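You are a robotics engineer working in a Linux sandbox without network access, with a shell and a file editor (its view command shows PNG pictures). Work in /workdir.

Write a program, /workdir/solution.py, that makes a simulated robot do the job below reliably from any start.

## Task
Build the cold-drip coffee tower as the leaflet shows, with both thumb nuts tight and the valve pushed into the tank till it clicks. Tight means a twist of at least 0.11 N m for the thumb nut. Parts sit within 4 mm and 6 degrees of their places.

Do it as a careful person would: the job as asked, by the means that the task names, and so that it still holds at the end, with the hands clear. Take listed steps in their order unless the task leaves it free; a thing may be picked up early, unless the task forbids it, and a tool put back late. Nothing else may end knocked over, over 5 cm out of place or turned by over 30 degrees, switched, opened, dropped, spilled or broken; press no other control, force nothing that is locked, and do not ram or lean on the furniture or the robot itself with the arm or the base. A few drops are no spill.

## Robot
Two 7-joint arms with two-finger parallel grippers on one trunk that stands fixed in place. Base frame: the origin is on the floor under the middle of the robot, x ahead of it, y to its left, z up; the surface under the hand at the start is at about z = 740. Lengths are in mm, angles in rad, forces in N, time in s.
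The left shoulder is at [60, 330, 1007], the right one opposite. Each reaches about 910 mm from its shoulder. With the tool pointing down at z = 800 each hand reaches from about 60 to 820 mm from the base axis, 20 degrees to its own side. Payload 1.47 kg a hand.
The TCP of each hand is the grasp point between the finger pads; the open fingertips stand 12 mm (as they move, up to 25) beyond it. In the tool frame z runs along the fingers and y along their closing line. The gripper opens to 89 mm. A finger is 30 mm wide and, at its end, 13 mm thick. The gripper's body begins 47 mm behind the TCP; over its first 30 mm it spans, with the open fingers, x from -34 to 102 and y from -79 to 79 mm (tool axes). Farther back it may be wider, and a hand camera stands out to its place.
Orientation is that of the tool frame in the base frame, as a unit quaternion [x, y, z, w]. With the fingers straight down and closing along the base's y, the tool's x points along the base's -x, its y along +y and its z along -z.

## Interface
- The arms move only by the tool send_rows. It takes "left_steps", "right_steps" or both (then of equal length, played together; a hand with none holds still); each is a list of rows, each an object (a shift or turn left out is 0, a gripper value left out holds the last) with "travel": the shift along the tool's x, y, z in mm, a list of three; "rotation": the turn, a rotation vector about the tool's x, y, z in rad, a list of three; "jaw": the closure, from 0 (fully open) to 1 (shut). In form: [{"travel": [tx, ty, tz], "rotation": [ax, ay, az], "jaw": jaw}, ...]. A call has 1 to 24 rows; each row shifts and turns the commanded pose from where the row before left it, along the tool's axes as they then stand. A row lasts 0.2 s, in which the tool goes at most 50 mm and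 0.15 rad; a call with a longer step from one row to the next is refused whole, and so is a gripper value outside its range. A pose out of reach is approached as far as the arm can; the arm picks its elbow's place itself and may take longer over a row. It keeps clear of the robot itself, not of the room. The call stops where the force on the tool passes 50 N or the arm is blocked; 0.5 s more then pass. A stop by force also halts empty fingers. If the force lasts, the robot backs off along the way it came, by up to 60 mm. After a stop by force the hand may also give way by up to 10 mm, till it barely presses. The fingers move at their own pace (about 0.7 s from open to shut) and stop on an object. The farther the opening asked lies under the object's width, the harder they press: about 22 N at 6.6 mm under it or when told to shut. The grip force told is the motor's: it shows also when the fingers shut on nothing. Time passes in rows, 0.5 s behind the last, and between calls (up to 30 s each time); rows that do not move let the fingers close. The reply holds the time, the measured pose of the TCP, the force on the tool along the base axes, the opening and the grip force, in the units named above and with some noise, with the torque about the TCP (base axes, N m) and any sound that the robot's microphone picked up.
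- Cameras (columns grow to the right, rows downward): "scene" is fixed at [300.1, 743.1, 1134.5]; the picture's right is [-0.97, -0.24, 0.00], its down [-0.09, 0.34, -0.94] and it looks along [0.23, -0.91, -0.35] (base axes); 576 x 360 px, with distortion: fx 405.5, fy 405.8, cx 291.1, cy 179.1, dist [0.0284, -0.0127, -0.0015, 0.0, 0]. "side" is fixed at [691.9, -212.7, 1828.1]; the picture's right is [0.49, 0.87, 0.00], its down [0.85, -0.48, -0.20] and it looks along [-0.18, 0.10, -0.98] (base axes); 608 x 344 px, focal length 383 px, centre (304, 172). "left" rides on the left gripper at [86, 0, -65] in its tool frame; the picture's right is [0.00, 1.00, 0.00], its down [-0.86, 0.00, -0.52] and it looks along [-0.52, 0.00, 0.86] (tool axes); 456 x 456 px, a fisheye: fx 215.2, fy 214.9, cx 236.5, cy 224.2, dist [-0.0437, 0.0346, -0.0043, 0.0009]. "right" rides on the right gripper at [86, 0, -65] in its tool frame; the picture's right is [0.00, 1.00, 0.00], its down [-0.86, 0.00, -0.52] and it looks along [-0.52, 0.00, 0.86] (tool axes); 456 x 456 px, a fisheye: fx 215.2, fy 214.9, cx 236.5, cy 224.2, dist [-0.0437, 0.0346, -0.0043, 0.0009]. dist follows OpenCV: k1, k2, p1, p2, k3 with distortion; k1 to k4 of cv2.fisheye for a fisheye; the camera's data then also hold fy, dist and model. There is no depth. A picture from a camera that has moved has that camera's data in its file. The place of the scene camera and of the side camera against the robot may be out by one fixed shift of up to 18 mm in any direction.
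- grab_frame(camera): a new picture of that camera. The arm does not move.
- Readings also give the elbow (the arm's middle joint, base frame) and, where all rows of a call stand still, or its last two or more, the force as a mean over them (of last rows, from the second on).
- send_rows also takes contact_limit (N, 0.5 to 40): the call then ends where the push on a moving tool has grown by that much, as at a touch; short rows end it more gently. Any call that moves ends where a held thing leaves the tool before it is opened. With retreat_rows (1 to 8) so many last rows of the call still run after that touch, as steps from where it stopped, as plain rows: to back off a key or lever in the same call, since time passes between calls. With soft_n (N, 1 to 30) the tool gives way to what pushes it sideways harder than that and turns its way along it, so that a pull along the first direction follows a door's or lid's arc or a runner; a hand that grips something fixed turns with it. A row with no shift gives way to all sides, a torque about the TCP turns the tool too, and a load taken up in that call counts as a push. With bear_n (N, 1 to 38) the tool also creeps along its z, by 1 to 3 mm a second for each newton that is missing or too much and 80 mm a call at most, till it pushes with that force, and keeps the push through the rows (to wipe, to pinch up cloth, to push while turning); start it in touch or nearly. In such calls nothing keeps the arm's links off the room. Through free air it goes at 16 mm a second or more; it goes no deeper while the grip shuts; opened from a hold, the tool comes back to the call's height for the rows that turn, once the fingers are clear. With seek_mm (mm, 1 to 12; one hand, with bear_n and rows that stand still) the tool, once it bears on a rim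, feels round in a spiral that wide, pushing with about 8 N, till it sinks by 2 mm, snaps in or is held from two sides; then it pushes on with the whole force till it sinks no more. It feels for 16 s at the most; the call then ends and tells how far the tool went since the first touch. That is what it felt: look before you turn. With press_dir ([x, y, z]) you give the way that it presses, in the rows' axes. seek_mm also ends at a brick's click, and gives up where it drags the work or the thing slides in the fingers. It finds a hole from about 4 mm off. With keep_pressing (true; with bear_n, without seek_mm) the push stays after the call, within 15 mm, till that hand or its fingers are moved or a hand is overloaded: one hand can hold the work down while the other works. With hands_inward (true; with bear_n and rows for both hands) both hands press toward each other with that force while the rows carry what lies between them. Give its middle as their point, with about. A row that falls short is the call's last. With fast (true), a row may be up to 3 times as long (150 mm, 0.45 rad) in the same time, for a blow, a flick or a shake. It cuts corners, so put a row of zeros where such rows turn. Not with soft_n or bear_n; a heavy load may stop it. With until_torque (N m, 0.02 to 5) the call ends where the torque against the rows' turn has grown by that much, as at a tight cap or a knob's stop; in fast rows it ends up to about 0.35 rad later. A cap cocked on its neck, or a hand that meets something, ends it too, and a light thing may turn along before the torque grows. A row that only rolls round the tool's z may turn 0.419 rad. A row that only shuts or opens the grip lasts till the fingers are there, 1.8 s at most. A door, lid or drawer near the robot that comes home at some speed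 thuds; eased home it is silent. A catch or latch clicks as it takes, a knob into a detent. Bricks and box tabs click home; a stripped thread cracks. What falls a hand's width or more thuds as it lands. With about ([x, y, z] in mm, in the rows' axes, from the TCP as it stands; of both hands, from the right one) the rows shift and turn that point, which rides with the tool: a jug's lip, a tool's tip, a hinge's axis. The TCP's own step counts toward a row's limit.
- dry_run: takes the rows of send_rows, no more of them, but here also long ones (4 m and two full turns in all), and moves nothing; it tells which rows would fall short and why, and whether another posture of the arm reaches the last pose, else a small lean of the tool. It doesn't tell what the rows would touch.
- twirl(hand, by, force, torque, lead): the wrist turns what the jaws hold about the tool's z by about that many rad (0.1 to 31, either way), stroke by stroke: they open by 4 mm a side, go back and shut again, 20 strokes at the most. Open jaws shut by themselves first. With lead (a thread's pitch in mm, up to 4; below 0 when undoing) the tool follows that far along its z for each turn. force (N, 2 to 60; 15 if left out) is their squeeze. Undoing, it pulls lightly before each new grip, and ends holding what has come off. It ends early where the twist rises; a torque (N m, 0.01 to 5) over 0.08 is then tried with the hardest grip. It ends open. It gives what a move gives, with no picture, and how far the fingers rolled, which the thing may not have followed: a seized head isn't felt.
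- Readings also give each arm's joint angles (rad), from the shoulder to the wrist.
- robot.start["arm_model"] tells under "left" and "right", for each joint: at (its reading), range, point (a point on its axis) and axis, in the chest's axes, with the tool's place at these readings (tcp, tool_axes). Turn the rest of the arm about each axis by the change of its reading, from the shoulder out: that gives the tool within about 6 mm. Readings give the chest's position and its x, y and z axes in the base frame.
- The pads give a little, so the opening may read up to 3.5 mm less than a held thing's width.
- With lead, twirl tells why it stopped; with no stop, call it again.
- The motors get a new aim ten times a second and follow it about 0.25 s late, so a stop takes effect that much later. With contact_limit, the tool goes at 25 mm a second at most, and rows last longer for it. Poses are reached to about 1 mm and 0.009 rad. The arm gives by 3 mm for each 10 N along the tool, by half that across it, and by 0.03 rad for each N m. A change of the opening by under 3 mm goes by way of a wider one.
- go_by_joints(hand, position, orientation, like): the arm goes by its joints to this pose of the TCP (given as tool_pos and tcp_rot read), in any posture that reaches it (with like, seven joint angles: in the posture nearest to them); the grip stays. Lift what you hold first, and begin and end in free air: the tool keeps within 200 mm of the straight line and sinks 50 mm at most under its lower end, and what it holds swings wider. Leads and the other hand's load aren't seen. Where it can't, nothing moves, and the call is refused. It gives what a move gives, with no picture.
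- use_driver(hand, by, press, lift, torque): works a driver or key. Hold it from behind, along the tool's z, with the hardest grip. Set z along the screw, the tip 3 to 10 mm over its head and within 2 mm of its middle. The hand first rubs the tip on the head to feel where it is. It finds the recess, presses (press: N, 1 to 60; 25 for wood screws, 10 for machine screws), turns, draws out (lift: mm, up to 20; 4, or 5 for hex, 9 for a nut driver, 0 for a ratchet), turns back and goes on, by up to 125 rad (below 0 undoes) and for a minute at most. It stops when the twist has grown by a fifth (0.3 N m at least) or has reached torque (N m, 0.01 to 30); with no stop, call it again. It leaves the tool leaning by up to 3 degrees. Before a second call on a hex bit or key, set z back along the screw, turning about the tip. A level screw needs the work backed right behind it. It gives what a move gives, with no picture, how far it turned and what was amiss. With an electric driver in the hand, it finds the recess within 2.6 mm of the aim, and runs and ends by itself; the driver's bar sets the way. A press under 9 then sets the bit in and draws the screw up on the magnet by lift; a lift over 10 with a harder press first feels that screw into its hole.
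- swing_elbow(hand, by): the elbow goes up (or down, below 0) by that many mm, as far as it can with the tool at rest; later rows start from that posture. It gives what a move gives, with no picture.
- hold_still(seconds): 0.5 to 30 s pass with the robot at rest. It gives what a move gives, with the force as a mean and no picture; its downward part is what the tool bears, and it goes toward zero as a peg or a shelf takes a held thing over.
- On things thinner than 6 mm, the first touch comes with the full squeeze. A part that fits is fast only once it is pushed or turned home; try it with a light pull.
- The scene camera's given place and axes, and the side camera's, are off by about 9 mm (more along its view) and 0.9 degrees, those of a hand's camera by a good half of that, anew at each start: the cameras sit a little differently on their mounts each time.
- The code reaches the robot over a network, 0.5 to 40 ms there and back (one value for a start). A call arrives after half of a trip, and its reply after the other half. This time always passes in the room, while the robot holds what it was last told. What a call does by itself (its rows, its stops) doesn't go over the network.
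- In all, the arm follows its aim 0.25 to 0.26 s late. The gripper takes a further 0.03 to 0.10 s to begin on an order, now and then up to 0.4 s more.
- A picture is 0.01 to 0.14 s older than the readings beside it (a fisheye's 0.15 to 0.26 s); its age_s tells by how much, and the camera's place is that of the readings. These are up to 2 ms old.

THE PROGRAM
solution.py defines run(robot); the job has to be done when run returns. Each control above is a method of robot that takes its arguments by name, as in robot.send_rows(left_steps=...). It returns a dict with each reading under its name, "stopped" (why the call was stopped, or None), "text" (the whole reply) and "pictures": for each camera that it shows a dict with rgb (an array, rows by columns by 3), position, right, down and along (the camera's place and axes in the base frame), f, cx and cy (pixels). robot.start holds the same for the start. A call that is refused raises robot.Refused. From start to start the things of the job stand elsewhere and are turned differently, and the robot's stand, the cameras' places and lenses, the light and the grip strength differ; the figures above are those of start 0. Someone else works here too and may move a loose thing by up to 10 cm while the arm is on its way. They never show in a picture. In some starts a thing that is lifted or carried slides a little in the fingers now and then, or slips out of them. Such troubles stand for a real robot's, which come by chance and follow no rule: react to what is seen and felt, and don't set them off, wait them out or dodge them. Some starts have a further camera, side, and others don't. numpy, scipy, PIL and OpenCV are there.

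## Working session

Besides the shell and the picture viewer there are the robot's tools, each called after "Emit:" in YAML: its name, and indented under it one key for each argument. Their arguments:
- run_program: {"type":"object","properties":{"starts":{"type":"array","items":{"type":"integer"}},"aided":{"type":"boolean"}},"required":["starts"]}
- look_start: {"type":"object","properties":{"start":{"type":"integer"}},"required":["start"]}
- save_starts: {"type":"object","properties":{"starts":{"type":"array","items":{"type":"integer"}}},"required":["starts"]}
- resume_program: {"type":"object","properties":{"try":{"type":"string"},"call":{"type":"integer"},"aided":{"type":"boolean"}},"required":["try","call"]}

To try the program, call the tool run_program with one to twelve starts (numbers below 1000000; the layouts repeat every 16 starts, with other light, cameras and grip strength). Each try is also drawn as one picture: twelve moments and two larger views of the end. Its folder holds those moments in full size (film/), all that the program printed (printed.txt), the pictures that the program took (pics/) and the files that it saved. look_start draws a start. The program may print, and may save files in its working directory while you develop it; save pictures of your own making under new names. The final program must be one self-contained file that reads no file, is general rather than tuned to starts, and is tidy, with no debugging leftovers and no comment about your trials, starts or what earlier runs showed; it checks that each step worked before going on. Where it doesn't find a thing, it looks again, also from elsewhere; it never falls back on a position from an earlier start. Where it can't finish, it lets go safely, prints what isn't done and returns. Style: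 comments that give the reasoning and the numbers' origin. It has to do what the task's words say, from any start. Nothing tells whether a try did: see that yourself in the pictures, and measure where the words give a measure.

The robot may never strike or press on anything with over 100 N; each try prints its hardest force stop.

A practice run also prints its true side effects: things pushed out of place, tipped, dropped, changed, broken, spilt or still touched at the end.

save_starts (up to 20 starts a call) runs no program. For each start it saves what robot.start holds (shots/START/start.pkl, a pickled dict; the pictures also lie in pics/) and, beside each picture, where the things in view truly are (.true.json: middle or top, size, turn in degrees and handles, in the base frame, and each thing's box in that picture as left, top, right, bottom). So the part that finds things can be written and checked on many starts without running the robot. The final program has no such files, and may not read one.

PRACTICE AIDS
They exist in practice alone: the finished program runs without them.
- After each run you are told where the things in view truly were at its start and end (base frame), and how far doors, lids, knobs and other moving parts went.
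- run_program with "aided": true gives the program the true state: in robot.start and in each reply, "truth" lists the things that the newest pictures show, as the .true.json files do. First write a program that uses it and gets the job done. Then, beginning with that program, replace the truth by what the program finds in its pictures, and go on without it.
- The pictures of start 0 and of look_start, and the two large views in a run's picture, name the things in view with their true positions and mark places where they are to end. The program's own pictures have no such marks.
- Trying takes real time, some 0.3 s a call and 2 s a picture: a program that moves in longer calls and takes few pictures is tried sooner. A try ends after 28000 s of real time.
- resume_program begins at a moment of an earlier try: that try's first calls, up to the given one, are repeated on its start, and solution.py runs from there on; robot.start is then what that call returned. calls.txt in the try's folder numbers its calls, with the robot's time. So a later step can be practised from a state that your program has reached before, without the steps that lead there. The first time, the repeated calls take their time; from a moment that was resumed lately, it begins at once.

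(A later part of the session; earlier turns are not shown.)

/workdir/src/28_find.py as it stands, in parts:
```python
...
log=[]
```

Emit:
run_program:
  starts: [25,16,23,19,26]
  aided: true

```text
start 25: the program ran to its end; ended at 1419 s after 705 calls; force stops 0; side effects: none; picture: runs/015_start25/film.png
truly, at the start (base frame, mm): drip stand middle [508.0, -64.0, 864.0], turned 8.0 degrees; small carafe middle [432.0, -316.0, 785.0], turned 27.0 degrees; oak shelf middle [590.0, 145.0, 765.0], turned -90.0 degrees; grounds chamber middle [664.0, -241.0, 775.0], turned 175.0 degrees; filter disc middle [449.0, -564.0, 759.0], turned 125.0 degrees; drip spreader middle [538.0, -448.0, 756.0], turned 24.0 degrees; black shelf middle [685.0, 145.0, 765.0], turned -90.0 degrees; water tank middle [569.0, -181.0, 788.0], turned 97.0 degrees; tank lid middle [488.0, 304.0, 749.0], turned 22.0 degrees; thumb nut middle [428.0, 160.0, 757.0], turned 85.0 degrees; thumb nut middle [485.0, 184.0, 757.0], turned 39.0 degrees; drip valve middle [635.0, -445.0, 809.0], turned -90.0 degrees; shelf board middle [575.0, 145.0, 750.0], turned -90.0 degrees; glassware board middle [575.0, -385.0, 762.0], turned -90.0 degrees
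truly, at the end (base frame, mm): drip stand middle [507.0, -64.0, 864.0], turned 9.0 degrees; small carafe middle [508.0, -63.0, 799.0], turned 88.0 degrees; oak shelf middle [507.0, -63.0, 880.0], turned -171.0 degrees; grounds chamber middle [508.0, -62.0, 885.0], turned -126.0 degrees; filter disc middle [508.0, -62.0, 890.0], turned -132.0 degrees; drip spreader middle [538.0, -448.0, 756.0], turned 24.0 degrees; black shelf middle [685.0, 145.0, 765.0], turned -90.0 degrees; water tank middle [569.0, -181.0, 788.0], turned 97.0 degrees; tank lid middle [488.0, 304.0, 749.0], turned 22.0 degrees; thumb nut middle [428.0, 160.0, 757.0], turned 85.0 degrees; thumb nut middle [485.0, 184.0, 757.0], turned 39.0 degrees; drip valve middle [635.0, -445.0, 809.0], turned -90.0 degrees
Looking for the filter disc again.
Setback: the filter disc is nowhere to be seen.
Setback: no arm can take the filter disc from where it lies to its place.
Setback: no arm can take the filter disc from where it lies to its place.
Setback: no arm can take the filter disc from where it lies to its place.
Setback: no arm can take the filter disc from where it lies to its place.
Setback: no arm can take the filter disc from where it lies to its place.
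Setback: no arm can take the filter disc from where it lies to its place.
Giving up: no arm can take the filter disc from where it lies to its place
Not done: filter disc, drip spreader, black shelf, thumb nut, thumb nut, water tank, drip valve, tank lid.
sim 1419 real 1307 cpu 377

start 16: the program ran to its end; ended at 880 s after 390 calls; force stops 0; side effects: none; picture: runs/015_start16/film.png
truly, at the start (base frame, mm): drip stand middle [528.0, -130.0, 864.0], turned -90.0 degrees; small carafe middle [456.0, -346.0, 785.0], turned 100.0 degrees; oak shelf middle [537.0, 128.0, 765.0], turned -94.0 degrees; grounds chamber middle [672.0, -462.0, 783.0], turned 26.0 degrees; filter disc middle [604.0, -542.0, 759.0], turned -161.0 degrees; drip spreader middle [481.0, -555.0, 748.0], turned -45.0 degrees; black shelf middle [632.0, 121.0, 765.0], turned -94.0 degrees; water tank middle [647.0, -181.0, 788.0], turned 44.0 degrees; tank lid middle [384.0, 279.0, 753.0], turned 72.0 degrees; thumb nut middle [599.0, 260.0, 752.0], turned 171.0 degrees; thumb nut middle [491.0, 249.0, 757.0], turned -106.0 degrees; drip valve middle [585.0, -445.0, 809.0], turned -90.0 degrees; glassware board middle [525.0, -385.0, 762.0], turned -90.0 degrees; shelf board middle [522.0, 129.0, 750.0], turned -94.0 degrees
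truly, at the end (base frame, mm): drip stand middle [528.0, -130.0, 864.0], turned -90.0 degrees; small carafe middle [527.0, -130.0, 799.0], turned 100.0 degrees; oak shelf middle [527.0, -131.0, 880.0], turned -90.0 degrees; grounds chamber middle [527.0, -132.0, 885.0], turned 41.0 degrees; filter disc middle [527.0, -133.0, 890.0], turned -162.0 degrees; drip spreader middle [481.0, -555.0, 748.0], turned -45.0 degrees; black shelf middle [632.0, 121.0, 765.0], turned -94.0 degrees; water tank middle [647.0, -181.0, 788.0], turned 44.0 degrees; tank lid middle [384.0, 279.0, 753.0], turned 72.0 degrees; thumb nut middle [599.0, 260.0, 752.0], turned 171.0 degrees; thumb nut middle [491.0, 249.0, 757.0], turned -106.0 degrees; drip valve middle [585.0, -445.0, 809.0], turned -90.0 degrees
Looking for the filter disc again.
Looking for the filter disc again.
Setback: the filter disc didn't stay in its place.
Looking for the filter disc again.
Looking for the black shelf again.
Setback: no arm can take the filter disc from where it lies to its place.
Setback: no arm can take the filter disc from where it lies to its place.
Setback: no arm can take the filter disc from where it lies to its place.
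Setback: no arm can take the filter disc from where it lies to its place.
Setback: no arm can take the filter disc from where it lies to its place.
Setback: no arm can take the filter disc from where it lies to its place.
Giving up: no arm can take the filter disc from where it lies to its place
Not done: filter disc, drip spreader, black shelf, thumb nut, thumb nut, water tank, drip valve, tank lid.
sim 880 real 1229 cpu 610

start 23: the program ran to its end; ended at 949 s after 457 calls; force stops 0; side effects: none; picture: runs/015_start23/film.png
truly, at the start (base frame, mm): drip stand middle [701.0, -114.0, 864.0], turned 172.0 degrees; small carafe middle [556.0, -254.0, 785.0], turned 89.0 degrees; oak shelf middle [693.0, 177.0, 765.0], turned -90.0 degrees; grounds chamber middle [746.0, -488.0, 775.0], turned 45.0 degrees; filter disc middle [661.0, -341.0, 767.0], turned 116.0 degrees; drip spreader middle [578.0, -507.0, 748.0], turned 148.0 degrees; black shelf middle [788.0, 177.0, 765.0], turned -90.0 degrees; water tank middle [610.0, -427.0, 796.0], turned 164.0 degrees; tank lid middle [582.0, 192.0, 756.0], turned 149.0 degrees; thumb nut middle [709.0, 349.0, 749.0], turned 45.0 degrees; thumb nut middle [503.0, 203.0, 749.0], turned -164.0 degrees; drip valve middle [735.0, -395.0, 809.0], turned -90.0 degrees; shelf board middle [678.0, 177.0, 750.0], turned -90.0 degrees
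truly, at the end (base frame, mm): drip stand middle [591.0, -108.0, 864.0], turned -155.0 degrees; small carafe middle [591.0, -108.0, 799.0], turned 74.0 degrees; oak shelf middle [590.0, -109.0, 880.0], turned -155.0 degrees; grounds chamber middle [591.0, -109.0, 885.0], turned 46.0 degrees; filter disc middle [592.0, -109.0, 890.0], turned 65.0 degrees; drip spreader middle [578.0, -507.0, 748.0], turned 148.0 degrees; black shelf middle [788.0, 177.0, 765.0], turned -90.0 degrees; water tank middle [610.0, -427.0, 796.0], turned 164.0 degrees; tank lid middle [582.0, 192.0, 756.0], turned 149.0 degrees; thumb nut middle [709.0, 349.0, 749.0], turned 45.0 degrees; thumb nut middle [503.0, 203.0, 749.0], turned -164.0 degrees; drip valve middle [735.0, -395.0, 809.0], turned -90.0 degrees
Setback: the stand is still too far off.
Setback: the fingers shut to 0 mm, which is not the filter disc's width.
Looking for the filter disc again.
Looking for the filter disc again.
Setback: the filter disc didn't stay in its place.
Setback: no arm can take the filter disc from where it lies to its place.
Setback: no arm can take the filter disc from where it lies to its place.
Setback: no arm can take the filter disc from where it lies to its place.
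Setback: no arm can take the filter disc from where it lies to its place.
Setback: no arm can take the filter disc from where it lies to its place.
Giving up: no arm can take the filter disc from where it lies to its place
Not done: filter disc, drip spreader, black shelf, thumb nut, thumb nut, water tank, drip valve, tank lid.
sim 949 real 1029 cpu 362

start 19: the program ran to its end; ended at 224 s after 107 calls; force stops 0; side effects: none; picture: runs/015_start19/film.png
truly, at the start (base frame, mm): drip stand middle [438.0, -105.0, 864.0], turned 59.0 degrees; small carafe middle [295.0, -305.0, 782.0], turned 127.0 degrees; oak shelf middle [494.0, 166.0, 765.0], turned -89.0 degrees; grounds chamber middle [602.0, -64.0, 775.0], turned -36.0 degrees; filter disc middle [427.0, -460.0, 767.0], turned 39.0 degrees; drip spreader middle [550.0, -511.0, 754.0], turned 25.0 degrees; black shelf middle [589.0, 167.0, 765.0], turned -89.0 degrees; water tank middle [548.0, -279.0, 796.0], turned 142.0 degrees; tank lid middle [315.0, 94.0, 755.0], turned 161.0 degrees; thumb nut middle [509.0, 303.0, 753.0], turned -169.0 degrees; thumb nut middle [399.0, 251.0, 757.0], turned -142.0 degrees; drip valve middle [535.0, -445.0, 809.0], turned -90.0 degrees; scrap tray middle [535.0, 460.0, 755.0], turned -90.0 degrees; shelf board middle [479.0, 166.0, 750.0], turned -89.0 degrees; glassware board middle [475.0, -385.0, 762.0], turned -90.0 degrees; fresh cartridge middle [540.0, 668.0, 825.0], turned -90.0 degrees
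truly, at the end (base frame, mm): drip stand middle [438.0, -105.0, 864.0], turned 59.0 degrees; small carafe middle [295.0, -305.0, 782.0], turned 127.0 degrees; oak shelf middle [494.0, 166.0, 765.0], turned -89.0 degrees; grounds chamber middle [602.0, -64.0, 775.0], turned -36.0 degrees; filter disc middle [427.0, -460.0, 767.0], turned 39.0 degrees; drip spreader middle [550.0, -511.0, 754.0], turned 25.0 degrees; black shelf middle [589.0, 167.0, 765.0], turned -89.0 degrees; water tank middle [548.0, -279.0, 796.0], turned 142.0 degrees; tank lid middle [315.0, 94.0, 755.0], turned 161.0 degrees; thumb nut middle [509.0, 303.0, 753.0], turned -169.0 degrees; thumb nut middle [399.0, 251.0, 757.0], turned -142.0 degrees; drip valve middle [535.0, -445.0, 809.0], turned -90.0 degrees; glassware board middle [475.0, -385.0, 762.0], turned -90.0 degrees; fresh cartridge middle [540.0, 668.0, 825.0], turned -90.0 degrees
Setback: there is no free way for the arm.
Setback: there is no free way for the arm.
Setback: there is no free way for the arm.
Setback: there is no free way for the arm.
Setback: there is no free way for the arm.
Setback: there is no free way for the arm.
Setback: there is no free way for the arm.
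Giving up: there is no free way for the arm
Not done: carafe, oak shelf, grounds chamber, filter disc, drip spreader, black shelf, thumb nut, thumb nut, water tank, drip valve, tank lid.
sim 224 real 249 cpu 72

start 26: the program ran to its end; ended at 693 s after 287 calls; force stops 0; side effects: none; picture: runs/015_start26/film.png
truly, at the start (base frame, mm): drip stand middle [468.0, -52.0, 864.0], turned 86.0 degrees; small carafe middle [514.0, -331.0, 785.0], turned 174.0 degrees; oak shelf middle [540.0, 195.0, 765.0], turned -90.0 degrees; grounds chamber middle [562.0, -485.0, 764.0], turned 28.0 degrees; filter disc middle [587.0, -299.0, 767.0], turned 99.0 degrees; drip spreader middle [684.0, -479.0, 748.0], turned 49.0 degrees; black shelf middle [635.0, 195.0, 765.0], turned -90.0 degrees; water tank middle [619.0, -205.0, 796.0], turned -28.0 degrees; tank lid middle [445.0, 176.0, 756.0], turned 69.0 degrees; thumb nut middle [450.0, 323.0, 754.0], turned -173.0 degrees; thumb nut middle [353.0, 134.0, 753.0], turned 69.0 degrees; drip valve middle [594.0, -363.0, 809.0], turned -87.0 degrees; glassware board middle [530.0, -306.0, 762.0], turned -87.0 degrees; shelf board middle [525.0, 195.0, 750.0], turned -90.0 degrees
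truly, at the end (base frame, mm): drip stand middle [468.0, -52.0, 864.0], turned 86.0 degrees; small carafe middle [467.0, -51.0, 799.0], turned 174.0 degrees; oak shelf middle [468.0, -53.0, 880.0], turned -94.0 degrees; grounds chamber middle [469.0, -52.0, 885.0], turned 163.0 degrees; filter disc middle [469.0, -51.0, 890.0], turned 100.0 degrees; drip spreader middle [684.0, -479.0, 748.0], turned 49.0 degrees; black shelf middle [635.0, 195.0, 765.0], turned -90.0 degrees; water tank middle [619.0, -205.0, 796.0], turned -28.0 degrees; tank lid middle [445.0, 176.0, 756.0], turned 69.0 degrees; thumb nut middle [450.0, 323.0, 754.0], turned -173.0 degrees; thumb nut middle [353.0, 134.0, 753.0], turned 69.0 degrees; drip valve middle [594.0, -363.0, 809.0], turned -87.0 degrees
Looking for the filter disc again.
Setback: the filter disc didn't stay in its place.
Setback: no arm can take the filter disc from where it lies to its place.
Setback: no arm can take the filter disc from where it lies to its place.
Setback: no arm can take the filter disc from where it lies to its place.
Setback: no arm can take the filter disc from where it lies to its place.
Setback: no arm can take the filter disc from where it lies to its place.
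Setback: no arm can take the filter disc from where it lies to its place.
Giving up: no arm can take the filter disc from where it lies to its place
Not done: filter disc, drip spreader, black shelf, thumb nut, thumb nut, water tank, drip valve, tank lid.
sim 693 real 841 cpu 334
```

```bash
cd /workdir; cat > dev/lg.sh <<'P'
for s in "$@"; do echo "=== $s"; grep -v -e '^  File' -e '^    ' -e ' survey ' -e 'is in place' -e '^Trace' -e '^$' -e '^Setback' /workdir/runs/$s/log.txt | uniq | cut -c1-190; done
P
bash dev/lg.sh 015_start25 015_start23 | grep -v "no arm can"; bash dev/lg.sh 015_start19 | head -12; tail -22 runs/015_start19/log.txt | grep File
```

```text
=== 015_start25
24 40     adopt
80 152     adopt
88 161 == reach
88 161 == carafe
98 199   confirm True 3 [(0.39, 0)] err [-0.   0.6  0.5] tilt 0/0
98 199   grasp right slant -0 roll 0 hold [-0.   0.  58.6] cost -10.8 [-0.3 -0.1  0.3  2.5  0.   0.8 -1.4]
107 210   held gap 55.4
117 226   grip change [1.  0.2 0.5] [0.  0.2 0. ] c 0.40 err [-1.6  1.2 -0.4] tilt 0/0 | prior err [-0.8  0.5  0.1] tilt 0/0
117 226   tower True 3 c 0.36 0.36 err [-0.5  0.6  0. ] tilt 0/0 yaw 0.2 | host err [-0.5  0.6  0. ] tilt 0/0 yaw 0.2
121 235   let go: off plan [ 0.4  0.9 -0.4] pokes [21.6]
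132 252   tower True 3 c 0.46 0.46 err [-0.7  0.6  0. ] tilt 0/0 yaw 0.3 | host err [-0.7  0.6  0. ] tilt 0/0 yaw 0.3
132 252   seat [0.4 0. ] err [-0.6  0.9 -0.1] tilt 0/0 z 21.4 cpu 56
132 252 == oak shelf
142 274   confirm True 3 [(0.41, 0)] err [-0.6 -0.6  0.5] tilt 0/0 yaw -0.1
142 274   grasp left slant -0 roll 0 hold [-8.   0.  18.7] cost -10.2 [ 0.1  0.5  0.2  1.9 -0.1  0.8 -0.4]
151 285   held gap 57.9
161 302   grip change [-1.1  0.2 -0.2] [-0.1 -0.3 -0. ] c 0.45 err [ 0.  -0.1 -0.5] tilt 1/1 yaw 0.3 | prior err [-1.  -0.4 -0.7] tilt 0/1 yaw 0.3
161 302   tower True 3 c 0.48 0.48 err [-0.5 -0.3  0. ] tilt 0/0 yaw 0.4 | host err [-0.5 -0.3  0. ] tilt 0/0 yaw 0.4
198 342   let go: off plan [-0.3  1.7  0. ] pokes [165.1, 146.8, 145.4, 147.3, 149.4, 135.0]
209 356   tower True 3 c 0.37 0.37 err [0.3 0.4 0. ] tilt 0/0 yaw -0.3 | host err [0.3 0.4 0. ] tilt 0/0 yaw -0.3
209 356   seat [0.4 0. ] err [0.3 0.2 0.6] tilt 0/0 yaw -0.4 z 135.1 cpu 65
209 356 == grounds chamber
219 377   confirm True 3 [(0.42, 0)] err [-0.5  0.1 -0. ] tilt 0/0
219 377   grasp right slant -0 roll 0 hold [-0.  0. 66.] cost -10.8 [-0.1  0.7  0.3  1.4 -0.2  1.1 -1.3]
228 389   held gap 39.6
237 404   grip change [ 0.6  0.1 -0.7] [-0.   1.3  0. ] c 0.43 err [-1.2  0.7  0.5] tilt 1/1 | prior err [-0.6  0.5 -0.2] tilt 0/1
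237 404   tower True 3 c 0.37 0.48 err [ 0.3  0.7 -0. ] tilt 0/0 yaw -0.3 | host err [0.2 0.5 0.4] tilt 0/0 yaw -0.4
243 413   let go: off plan [-1.   0.6  0.8] pokes [110.8]
254 428   tower True 3 c 0.42 0.50 err [ 0.2  1.  -0. ] tilt 0/0 yaw -0.3 | host err [0.2 0.8 0.3] tilt 0/0 yaw -0.4
254 428   seat [0.44 0.05] err [0.  1.  0.3] tilt 1/0 z 110.3 cpu 72
254 428 == filter disc
264 447   confirm True 3 [(0.35, 0)] err [ 0.3 -0.3 -0. ] tilt 0/0
264 447   grasp right slant -0 roll 0 hold [-0.   0.  52.4] cost -10.9 [-0.5  0.2 -0.1  2.2  0.   0.7 -1.4]
273 458   held gap 11.5
283 476   grip change [0.9 0.  0.6] [-0.1  0.5 -0. ] c 0.40 err [-0.8  0.5 -0.6] tilt 0/0 | prior err [0.  0.2 0. ] tilt 0/0
283 476   tower True 3 c 0.39 0.46 err [ 0.2  0.7 -0. ] tilt 0/0 yaw -0.3 | host err [0.1 0.8 0.3] tilt 1/0
289 485   let go: off plan [ 0.5  0.1 -2. ] pokes [153.0]
300 500   tower True 3 c 0.43 0.43 err [ 0.2  0.9 -0. ] tilt 0/0 yaw -0.2 | host err [-0.7  0.2  0.3] tilt 1/0
300 500 ## Looking for the filter disc again.
359 607     adopt
362 617     adopt
393 667     astray right [ 0.45  0.7  -0.85  1.46  0.54  1.23  1.54] [-0.11  0.53 -0.06  1.48  0.03  1.13  1.83] 0.8
396 671     astray right [ 0.68  0.71 -1.06  1.59  0.64  1.23  2.38] [-0.05  0.44 -0.08  1.63  0.04  1.08  2.74] 1.2
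420 715     astray right [ 0.59 -1.   -0.54  2.14 -0.48  1.89 -0.93] [-0.35 -0.74 -0.14  2.18 -0.09  1.69 -1.51] 1.4
422 722     astray left [-0.28  0.67  0.76  1.46 -0.47  1.21  3.04] [ 0.34  0.53 -0.09  1.49  0.05  1.13  2.74] 2.2
426 727     adopt
443 762     adopt
483 828     adopt
486 838     adopt
503 859   seat [0.   0.07] err [-0.6 -0.  48.4] tilt 2/0 z 179.4 cpu 120
503 859 ## Setback: the filter disc is nowhere to be seen.
505 866 == filter disc
546 939     adopt
549 949     adopt
580 1000     astray right [ 0.45  0.71 -0.86  1.45  0.55  1.23  1.54] [-0.11  0.53 -0.06  1.48  0.03  1.13  1.83] 1.3
583 1004     astray right [ 0.67  0.71 -1.06  1.59  0.65  1.23  2.37] [-0.05  0.44 -0.08  1.63  0.04  1.08  2.74] 1.7
607 1048     astray right [ 0.62 -1.02 -0.55  2.14 -0.49  1.91 -0.92] [-0.35 -0.74 -0.14  2.18 -0.09  1.69 -1.51] 1.2
610 1059     adopt
630 1097     adopt
670 1164     adopt
673 1173     adopt
692 1226 == filter disc
694 1258 == filter disc
696 1289 == filter disc
698 1320 == filter disc
700 1352 == filter disc
702 1383 == filter disc
702 1383 Traceback (most recent call last):
705 1419 ## Not done: filter disc, drip spreader, black shelf, thumb nut, thumb nut, water tank, drip valve, tank lid.
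=== 015_start23
24 40     adopt
79 151     astray left [-0.09  0.95  0.7   0.94 -0.56  1.41  0.23] [ 0.24  0.85  0.    0.96  0.    1.33 -0.  ] 1.4
83 157     adopt
88 162 == reach
98 199   tower True 3 c 0.47 0.47 err [ 0.  -0.5  0. ] tilt 0/0 yaw -0.5 | host err [ 0.  -0.5  0. ] tilt 0/0 yaw -0.5
119 229   confirm False 3 [(0.17, 0)] err [  1.  -40.9   0. ] tilt 0/0 yaw -33.5
138 259 ## Setback: the stand is still too far off.
140 262 == reach
149 273   tower True 3 c 0.39 0.39 err [-0.6  0.1  0. ] tilt 0/0 yaw 0.3 | host err [-0.6  0.1  0. ] tilt 0/0 yaw 0.3
170 300   confirm True 3 [(0.43, 0)] err [-0.4 -0.2  0. ] tilt 0/0 yaw 0.2
170 300   tower True 3 c 0.43 0.43 err [-0.5 -0.2  0. ] tilt 0/0 yaw 0.2 | host err [-0.5 -0.2  0. ] tilt 0/0 yaw 0.2
170 300 == carafe
179 325   confirm True 3 [(0.43, 0)] err [ 0.2 -0.1  0.5] tilt 0/0
179 325   grasp right slant -0 roll 0 hold [-0.   0.  58.6] cost -10.7 [-0.5  0.4  0.6  1.9 -0.3  0.9 -1.3]
188 337   held gap 55.2
188 337   set down [588.8  90.  748. ]
192 348   grip change [-1.7  0.1  0.6] [-0.1 -0.7 -0. ] c 0.28 err [-1.  -1.8 -0.7] tilt 1/0 | prior err [ 0.2 -0.5 -0.1] tilt 0/0
194 353   let go: off plan [ 2.5  1.5 -0.5] pokes [7.5]
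207 378   confirm True 3 [(0.41, 0)] err [0.9 0.4 0.5] tilt 0/0
216 392   confirm True 3 [(0.37, 0)] err [0.6 0.2 0.5] tilt 0/0
216 392   grasp left slant -0 roll 0 hold [-0.   0.  58.6] cost -10.9 [ 0.1  0.5  0.3  1.7 -0.1  1.  -2.2]
225 404   held gap 55.2
234 423   grip change [-0.6 -0.   0.6] [-0.2 -0.3 -0. ] c 0.39 err [ 0.3  1.  -0.4] tilt 0/0 | prior err [-0.   0.5  0.2] tilt 0/0
234 423   tower True 3 c 0.39 0.39 err [0.4 0.5 0. ] tilt 0/0 yaw 0.3 | host err [0.4 0.5 0. ] tilt 0/0 yaw 0.3
240 433   let go: off plan [-0.1  0.8 -0.7] pokes [21.3]
251 451   tower True 3 c 0.44 0.44 err [0.5 0.7 0. ] tilt 0/0 yaw 0.2 | host err [0.5 0.7 0. ] tilt 0/0 yaw 0.2
251 451   seat [0.42 0.  ] err [ 0.8 -0.   0.5] tilt 0/0 z 22.0 cpu 86
251 451 == oak shelf
260 468   confirm True 3 [(0.37, 0)] err [0.8 0.4 0.5] tilt 0/0 yaw 0.0
260 468   grasp left slant -0 roll -11 hold [-8.   2.1 16.5] cost -10.3 [ 0.3  0.6 -0.1  1.7  0.   0.6 -0.6]
269 480   held gap 58.9
278 494   grip change [-0.6  0.2 -0.6] [0.1 0.2 0.3] c 0.45 err [0.1 0.8 0.3] tilt 9/9 yaw 0.4 | prior err [ 0.1  0.1 -0.2] tilt 9/9 yaw 0.7
278 494   tower True 3 c 0.31 0.31 err [0.6 0.5 0. ] tilt 0/0 yaw 0.3 | host err [0.6 0.5 0. ] tilt 0/0 yaw 0.3
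291 515   let go: off plan [ 0.1 -0.8  0.4] pokes [182.4, 135.4]
302 526   tower True 3 c 0.41 0.41 err [0.8 0.6 0. ] tilt 0/0 yaw 0.2 | host err [0.8 0.6 0. ] tilt 0/0 yaw 0.2
302 526   seat [0.5 0. ] err [0.6 1.2 1. ] tilt 0/0 yaw 0.1 z 135.5 cpu 92
302 526 == grounds chamber
312 548   confirm True 3 [(0.41, 0)] err [-0.6 -0.6  0. ] tilt 0/0
312 548   grasp right slant -0 roll 0 hold [-0.  0. 66.] cost -7.8 [-0.3  0.8  0.   1.2 -0.   1.2 -1.6]
321 560   held gap 39.5
331 575   grip change [ 1.8  0.1 -2. ] [ 0.1  1.6 -0. ] c 0.41 err [0.4 0.6 2.2] tilt 1/0 | prior err [-0.2 -1.2  0.2] tilt 0/0
331 575   tower True 3 c 0.28 0.41 err [-0.1 -0.1  0. ] tilt 0/0 yaw 0.3 | host err [-0.2  0.3  1.1] tilt 0/0 yaw 0.2
337 585   let go: off plan [0.1 0.1 2.5] pokes [112.5]
348 599   tower True 3 c 0.38 0.41 err [-0.3 -0.1  0. ] tilt 0/0 yaw 0.5 | host err [ 0.5 -0.   1.1] tilt 0/0 yaw 0.2
348 599   seat [0.44 0.06] err [ 0.1 -0.2  1.1] tilt 1/0 z 111.1 cpu 100
348 599 == filter disc
357 615   confirm True 3 [(0.3, 0)] err [-84.5   8.9  -0. ] tilt 0/0
357 615   grasp right slant -0 roll 0 hold [-0.   0.  53.4] cost -10.7 [ 0.   0.8 -0.   1.3  0.   1.  -1. ]
367 626 ## Setback: the fingers shut to 0 mm, which is not the filter disc's width.
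369 628 == filter disc
378 644   confirm False 3 [(0.0, 107)] err [-84.5   8.9  -0. ] tilt 0/0
378 644   stray filter disc err [-84.5   8.9  -0. ] tilt 0/0
378 644 ## Looking for the filter disc again.
378 644   found again filter disc [ 747. -350.  767.] err [ 0.6 -0.3  0. ] tilt 0/0
387 659   confirm True 3 [(0.41, 0)] err [ 0.5 -0.3  0. ] tilt 0/0
387 659   grasp right slant -0 roll 0 hold [-0.   0.  53.4] cost -9.4 [ 0.   0.9 -0.2  1.   0.1  1.2 -0.7]
395 670   held gap 11.9
404 684   grip change [ 0.9 -0.  -1. ] [ 0.   0.8 -0. ] c 0.39 err [ 0.7 -0.   0.3] tilt 0/1 | prior err [-0.1 -0.5 -0.7] tilt 0/1
404 684   tower True 3 c 0.40 0.44 err [-0.4 -0.2  0. ] tilt 0/0 yaw 0.4 | host err [ 0.2 -0.2  1.1] tilt 1/0
410 693   let go: off plan [ 0.4 -1.  -2.2] pokes [152.8]
421 706   tower True 3 c 0.42 0.41 err [-0.3 -0.4  0. ] tilt 0/0 yaw 0.5 | host err [ 0.1 -0.5  1.1] tilt 1/0
421 706 ## Looking for the filter disc again.
440 745   found again filter disc [ 672. -138.  751.] err [  79.7  -29.1 -139.1] tilt 106/0
440 745   seat [0.   0.09] err [  79.7  -29.1 -139.1] tilt 106/0 z 16.2 cpu 124
440 745 ## Setback: the filter disc didn't stay in its place.
442 750 == filter disc
444 781 == filter disc
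446 813 == filter disc
448 844 == filter disc
450 876 == filter disc
452 907 == filter disc
452 907 Traceback (most recent call last):
457 949     adopt
457 949 ## Not done: filter disc, drip spreader, black shelf, thumb nut, thumb nut, water tank, drip valve, tank lid.
=== 015_start19
11 19     adopt
25 44     adopt
85 163     adopt
90 168 == reach
90 168 == carafe
90 168     astray left [ 0.28 -0.11  0.16  2.33  0.02  0.92 -2.49] [ 1.28  0.75  0.03  1.28 -0.25  1.06 -1.5 ] 506.9
90 168 ## Setback: there is no free way for the arm.
92 194 == carafe
92 194     astray left [ 0.28 -0.11  0.16  2.33  0.02  0.92 -2.49] [ 1.28  0.75  0.03  1.28 -0.25  1.06 -1.5 ] 506.9
92 194 ## Setback: there is no free way for the arm.
94 198 == carafe
  File "solution.py", line 1610, in mount
  File "solution.py", line 1623, in take
  File "solution.py", line 1335, in go
  File "solution.py", line 1898, in travel
  File "solution.py", line 1340, in travel
  File "solution.py", line 1044, in route
```

```bash
cd /workdir; bash dev/lg.sh 015_start16 015_start26 | grep -v "no arm can" | awk '/== filter/{n++} {print}' | head -100
```

```text
=== 015_start16
24 40     adopt
81 154     adopt
131 260     adopt
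133 266     astray left [-1.01 -0.47  1.34  2.29  0.54  1.04  2.34] [ 0.4  -0.1   0.03  2.32  0.    0.92  2.75] 2.0
143 281     adopt
151 290 == reach
151 290 == carafe
161 309   confirm True 3 [(0.4, 0)] err [-0.2 -0.1  0.5] tilt 0/0
161 309   grasp right slant -0 roll 0 hold [-0.   0.  58.6] cost -10.6 [ 0.  -0.1 -0.2  2.4 -0.   0.8 -2.5]
168 320   held gap 55.9
177 335   grip change [-0.4 -0.2  1. ] [ 0.1 -0.1 -0. ] c 0.40 err [ 0.1 -0.5 -1.3] tilt 0/0 | prior err [-0.1 -0.1 -0.3] tilt 0/0
177 335   tower True 3 c 0.32 0.32 err [-1.2 -0.3 -0. ] tilt 0/0 yaw 0.5 | host err [-1.2 -0.3 -0. ] tilt 0/0 yaw 0.5
181 344   let go: off plan [-0.2 -0.3 -1. ] pokes [21.0]
192 360   tower True 3 c 0.44 0.44 err [-0.9 -0.4 -0. ] tilt 0/0 yaw 0.4 | host err [-0.9 -0.4 -0. ] tilt 0/0 yaw 0.4
192 360   seat [0.42 0.  ] err [-0.7 -0.2  0.3] tilt 0/0 z 21.8 cpu 66
192 360 == oak shelf
201 379   confirm True 3 [(0.4, 0)] err [-0.1 -0.4  0.5] tilt 0/0 yaw -0.6
201 379   grasp right slant -0 roll 0 hold [-8.   0.  18.7] cost -10.3 [ 0.7  0.7 -0.   1.5  0.   1.   0. ]
212 392   held gap 57.8
222 407   grip change [-0.6 -0.2 -0.5] [-0.  -0.6  0.2] c 0.52 err [-0.1 -0.6 -0. ] tilt 1/0 yaw 0.2 | prior err [ 0.1  0.1 -0.5] tilt 0/0 yaw 0.4
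222 407   tower True 3 c 0.49 0.49 err [-1.1 -0.7 -0. ] tilt 0/0 yaw 0.4 | host err [-1.1 -0.7 -0. ] tilt 0/0 yaw 0.4
235 427   let go: off plan [ 0.4 -1.   0.5] pokes [166.8, 135.5]
246 439   tower True 3 c 0.40 0.40 err [-0.9 -0.6 -0. ] tilt 0/0 yaw 0.4 | host err [-0.9 -0.6 -0. ] tilt 0/0 yaw 0.4
246 439   seat [0.35 0.  ] err [-0.3 -0.2  0.7] tilt 0/0 yaw 0.0 z 135.2 cpu 75
246 439 == grounds chamber
255 458   confirm True 3 [(0.42, 0)] err [-0.7 -0.1  0. ] tilt 0/0
255 458   grasp right slant -0 roll 0 hold [-0.  0. 66.] cost -10.8 [ 0.   0.5 -0.3  1.7  0.2  1.   0.4]
264 470   held gap 39.8
274 485   grip change [ 0.5  0.2 -1.6] [ 0.   0.2 -0. ] c 0.44 err [ 0.2 -0.5  1.2] tilt 0/1 | prior err [-0.2 -0.1 -0.4] tilt 0/1
274 485   tower True 3 c 0.31 0.41 err [-1.  -0.9 -0. ] tilt 0/0 yaw 0.5 | host err [-0.4 -0.5  0.7] tilt 0/0 yaw 0.2
280 495   let go: off plan [ 0.6 -0.5  2.2] pokes [112.2]
291 510   tower True 3 c 0.41 0.48 err [-1.2 -0.9 -0. ] tilt 0/0 yaw 0.4 | host err [-0.7 -0.7  0.7] tilt 0/0 yaw 0.1
291 510   seat [0.41 0.08] err [-1.1 -0.5  0.9] tilt 1/0 z 110.9 cpu 83
291 510 == filter disc
300 526   confirm False 3 [] err [58.4 11.8 -0. ] tilt 0/0
300 526   stray filter disc err [58.4 11.8 -0. ] tilt 0/0
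300 526 ## Looking for the filter disc again.
300 526   found again filter disc [ 544. -554.  759.] err [-0.5 -0.   0. ] tilt 0/0
309 540   confirm True 3 [(0.43, 0)] err [-0.6  0.3 -0. ] tilt 0/0
309 540   grasp right slant -0 roll 0 hold [-0.   0.  52.4] cost -10.8 [ 0.2  0.3 -0.6  2.1  0.3  0.8  1.3]
318 550   held gap 11.7
328 568   grip change [-1.2  0.1  1.1] [-0.   0.3  0. ] c 0.40 err [-0.4  0.5 -0.8] tilt 1/0 | prior err [-0.6 -0.7  0.3] tilt 0/0
328 568   tower True 3 c 0.39 0.42 err [-1.2 -0.8 -0. ] tilt 0/0 yaw 0.4 | host err [-1.2 -0.5  0.8] tilt 1/0
334 577   let go: off plan [ 0.8 -0.9 -2.2] pokes [152.8]
345 588   tower True 3 c 0.51 0.44 err [-1.2 -0.8 -0. ] tilt 0/0 yaw 0.3 | host err [-0.9 -0.6  0.8] tilt 0/0
345 588 ## Looking for the filter disc again.
345 588   found again filter disc [ 558. -229.  759.] err [  30.9  -95.9 -131. ] tilt 0/0
345 588   seat [0.   0.08] err [  30.9  -95.9 -131. ] tilt 0/0 z 0.0 cpu 96
345 588 ## Setback: the filter disc didn't stay in its place.
347 592 == filter disc
356 617   confirm False 3 [(0.18, 106)] err [  30.9  -95.9 -131. ] tilt 0/0
356 617   stray black shelf err [-0.5 -1.2  0.5] tilt 0/0 yaw -0.5
356 617   stray filter disc err [  30.9  -95.9 -131. ] tilt 0/0
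356 617 ## Looking for the filter disc again.
356 617   found again filter disc [ 639. -205.  751.] err [ 111.8  -71.5 -138.7] tilt 106/0
356 617 ## Looking for the black shelf again.
373 651   found again black shelf [632. 120. 766.] err [ 0.3 -0.5  0.5] tilt 0/0 yaw -0.5
375 683 == filter disc
377 714 == filter disc
379 745 == filter disc
381 777 == filter disc
383 808 == filter disc
385 840 == filter disc
385 840 Traceback (most recent call last):
390 880     adopt
390 880 ## Not done: filter disc, drip spreader, black shelf, thumb nut, thumb nut, water tank, drip valve, tank lid.
=== 015_start26
24 41     adopt
69 129     adopt
80 149     astray left [-0.73  0.53  1.17  1.88 -0.55  1.11  0.38] [ 0.28  0.25 -0.    1.9   0.    1.    0.  ] 0.8
84 156     adopt
89 161 == reach
89 161 == carafe
99 197   confirm True 3 [(0.4, 0)] err [ 0.6 -0.2  0.5] tilt 0/0
99 197   grasp right slant -0 roll 0 hold [-0.   0.  58.6] cost -10.8 [ 0.1  0.  -0.3  2.3  0.   0.8 -2.3]
108 209   held gap 55.4
118 225   grip change [ 0.8  0.3 -1.2] [-0.  -0.4  0. ] c 0.45 err [0.4 0.4 1.6] tilt 0/0 | prior err [ 0.8 -0.4  0.4] tilt 0/0
118 225   tower True 3 c 0.32 0.32 err [-1.2  1.2  0. ] tilt 0/0 yaw 0.1 | host err [-1.2  1.2  0. ] tilt 0/0 yaw 0.1
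124 236   let go: off plan [0.1 0.5 1.6] pokes [23.5]
135 253   tower True 3 c 0.39 0.39 err [-1.2  1.1  0. ] tilt 0/0 yaw 0.2 | host err [-1.2  1.1  0. ] tilt 0/0 yaw 0.2
135 253   seat [0.36 0.  ] err [0.2 0.2 1.3] tilt 0/0 z 22.8 cpu 58
135 253 == oak shelf
145 275   confirm True 3 [(0.42, 0)] err [0.2 1.2 0.5] tilt 0/0 yaw -0.1
145 275   grasp left slant -0 roll 0 hold [-8.   0.  18.7] cost -10.2 [-0.   0.3  0.2  2.2 -0.1  0.7 -2.1]
154 286   held gap 57.9
164 301   grip change [-0.2 -0.2  0. ] [0.  0.  0.1] c 0.50 err [0.3 1.2 0.3] tilt 0/0 yaw -0.0 | prior err [0.1 1.  0.3] tilt 0/0 yaw 0.0
164 301   tower True 3 c 0.43 0.43 err [-0.2  0.7  0. ] tilt 0/0 yaw -0.1 | host err [-0.2  0.7  0. ] tilt 0/0 yaw -0.1
171 316   let go: off plan [ 0.5  0.3 -0. ] pokes [135.0]
182 329   tower True 3 c 0.34 0.34 err [-0.5  1.3  0. ] tilt 0/0 yaw 0.2 | host err [-0.5  1.3  0. ] tilt 0/0 yaw 0.2
182 329   seat [0.39 0.  ] err [0.4 1.1 0.8] tilt 0/0 yaw 0.0 z 135.3 cpu 67
182 329 == grounds chamber
192 350   confirm True 3 [(0.38, 72), (0.27, 104)] err [ 1.5 -0.3  1.3] tilt 72/72
192 350   grasp right slant -30 roll 0 hold [-7.   0.  68.8] cost -9.6 [-0.3  1.  -0.6  1.1  0.9  1.8 -1.5]
201 362   held gap 39.7
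211 381   grip change [ 0.1  0.1 -1.5] [ 0.2 -1.5 -0.1] c 0.35 err [-1.8  1.3  2.3] tilt 22/21 | prior err [-1.1  1.2  1. ] tilt 23/21
211 381   tower True 3 c 0.44 0.37 err [-2.2  0.5  0. ] tilt 0/0 yaw 0.2 | host err [-1.4  0.   1. ] tilt 0/0 yaw 0.2
217 391   let go: off plan [ 0.5 -0.6  2.1] pokes [112.1]
228 407   tower True 3 c 0.44 0.36 err [-1.6  0.4  0. ] tilt 0/0 yaw 0.0 | host err [-0.8  0.9  1.2] tilt 0/0 yaw 0.0
228 407   seat [0.42 0.01] err [-0.7  0.5  1. ] tilt 1/0 z 111.1 cpu 77
```

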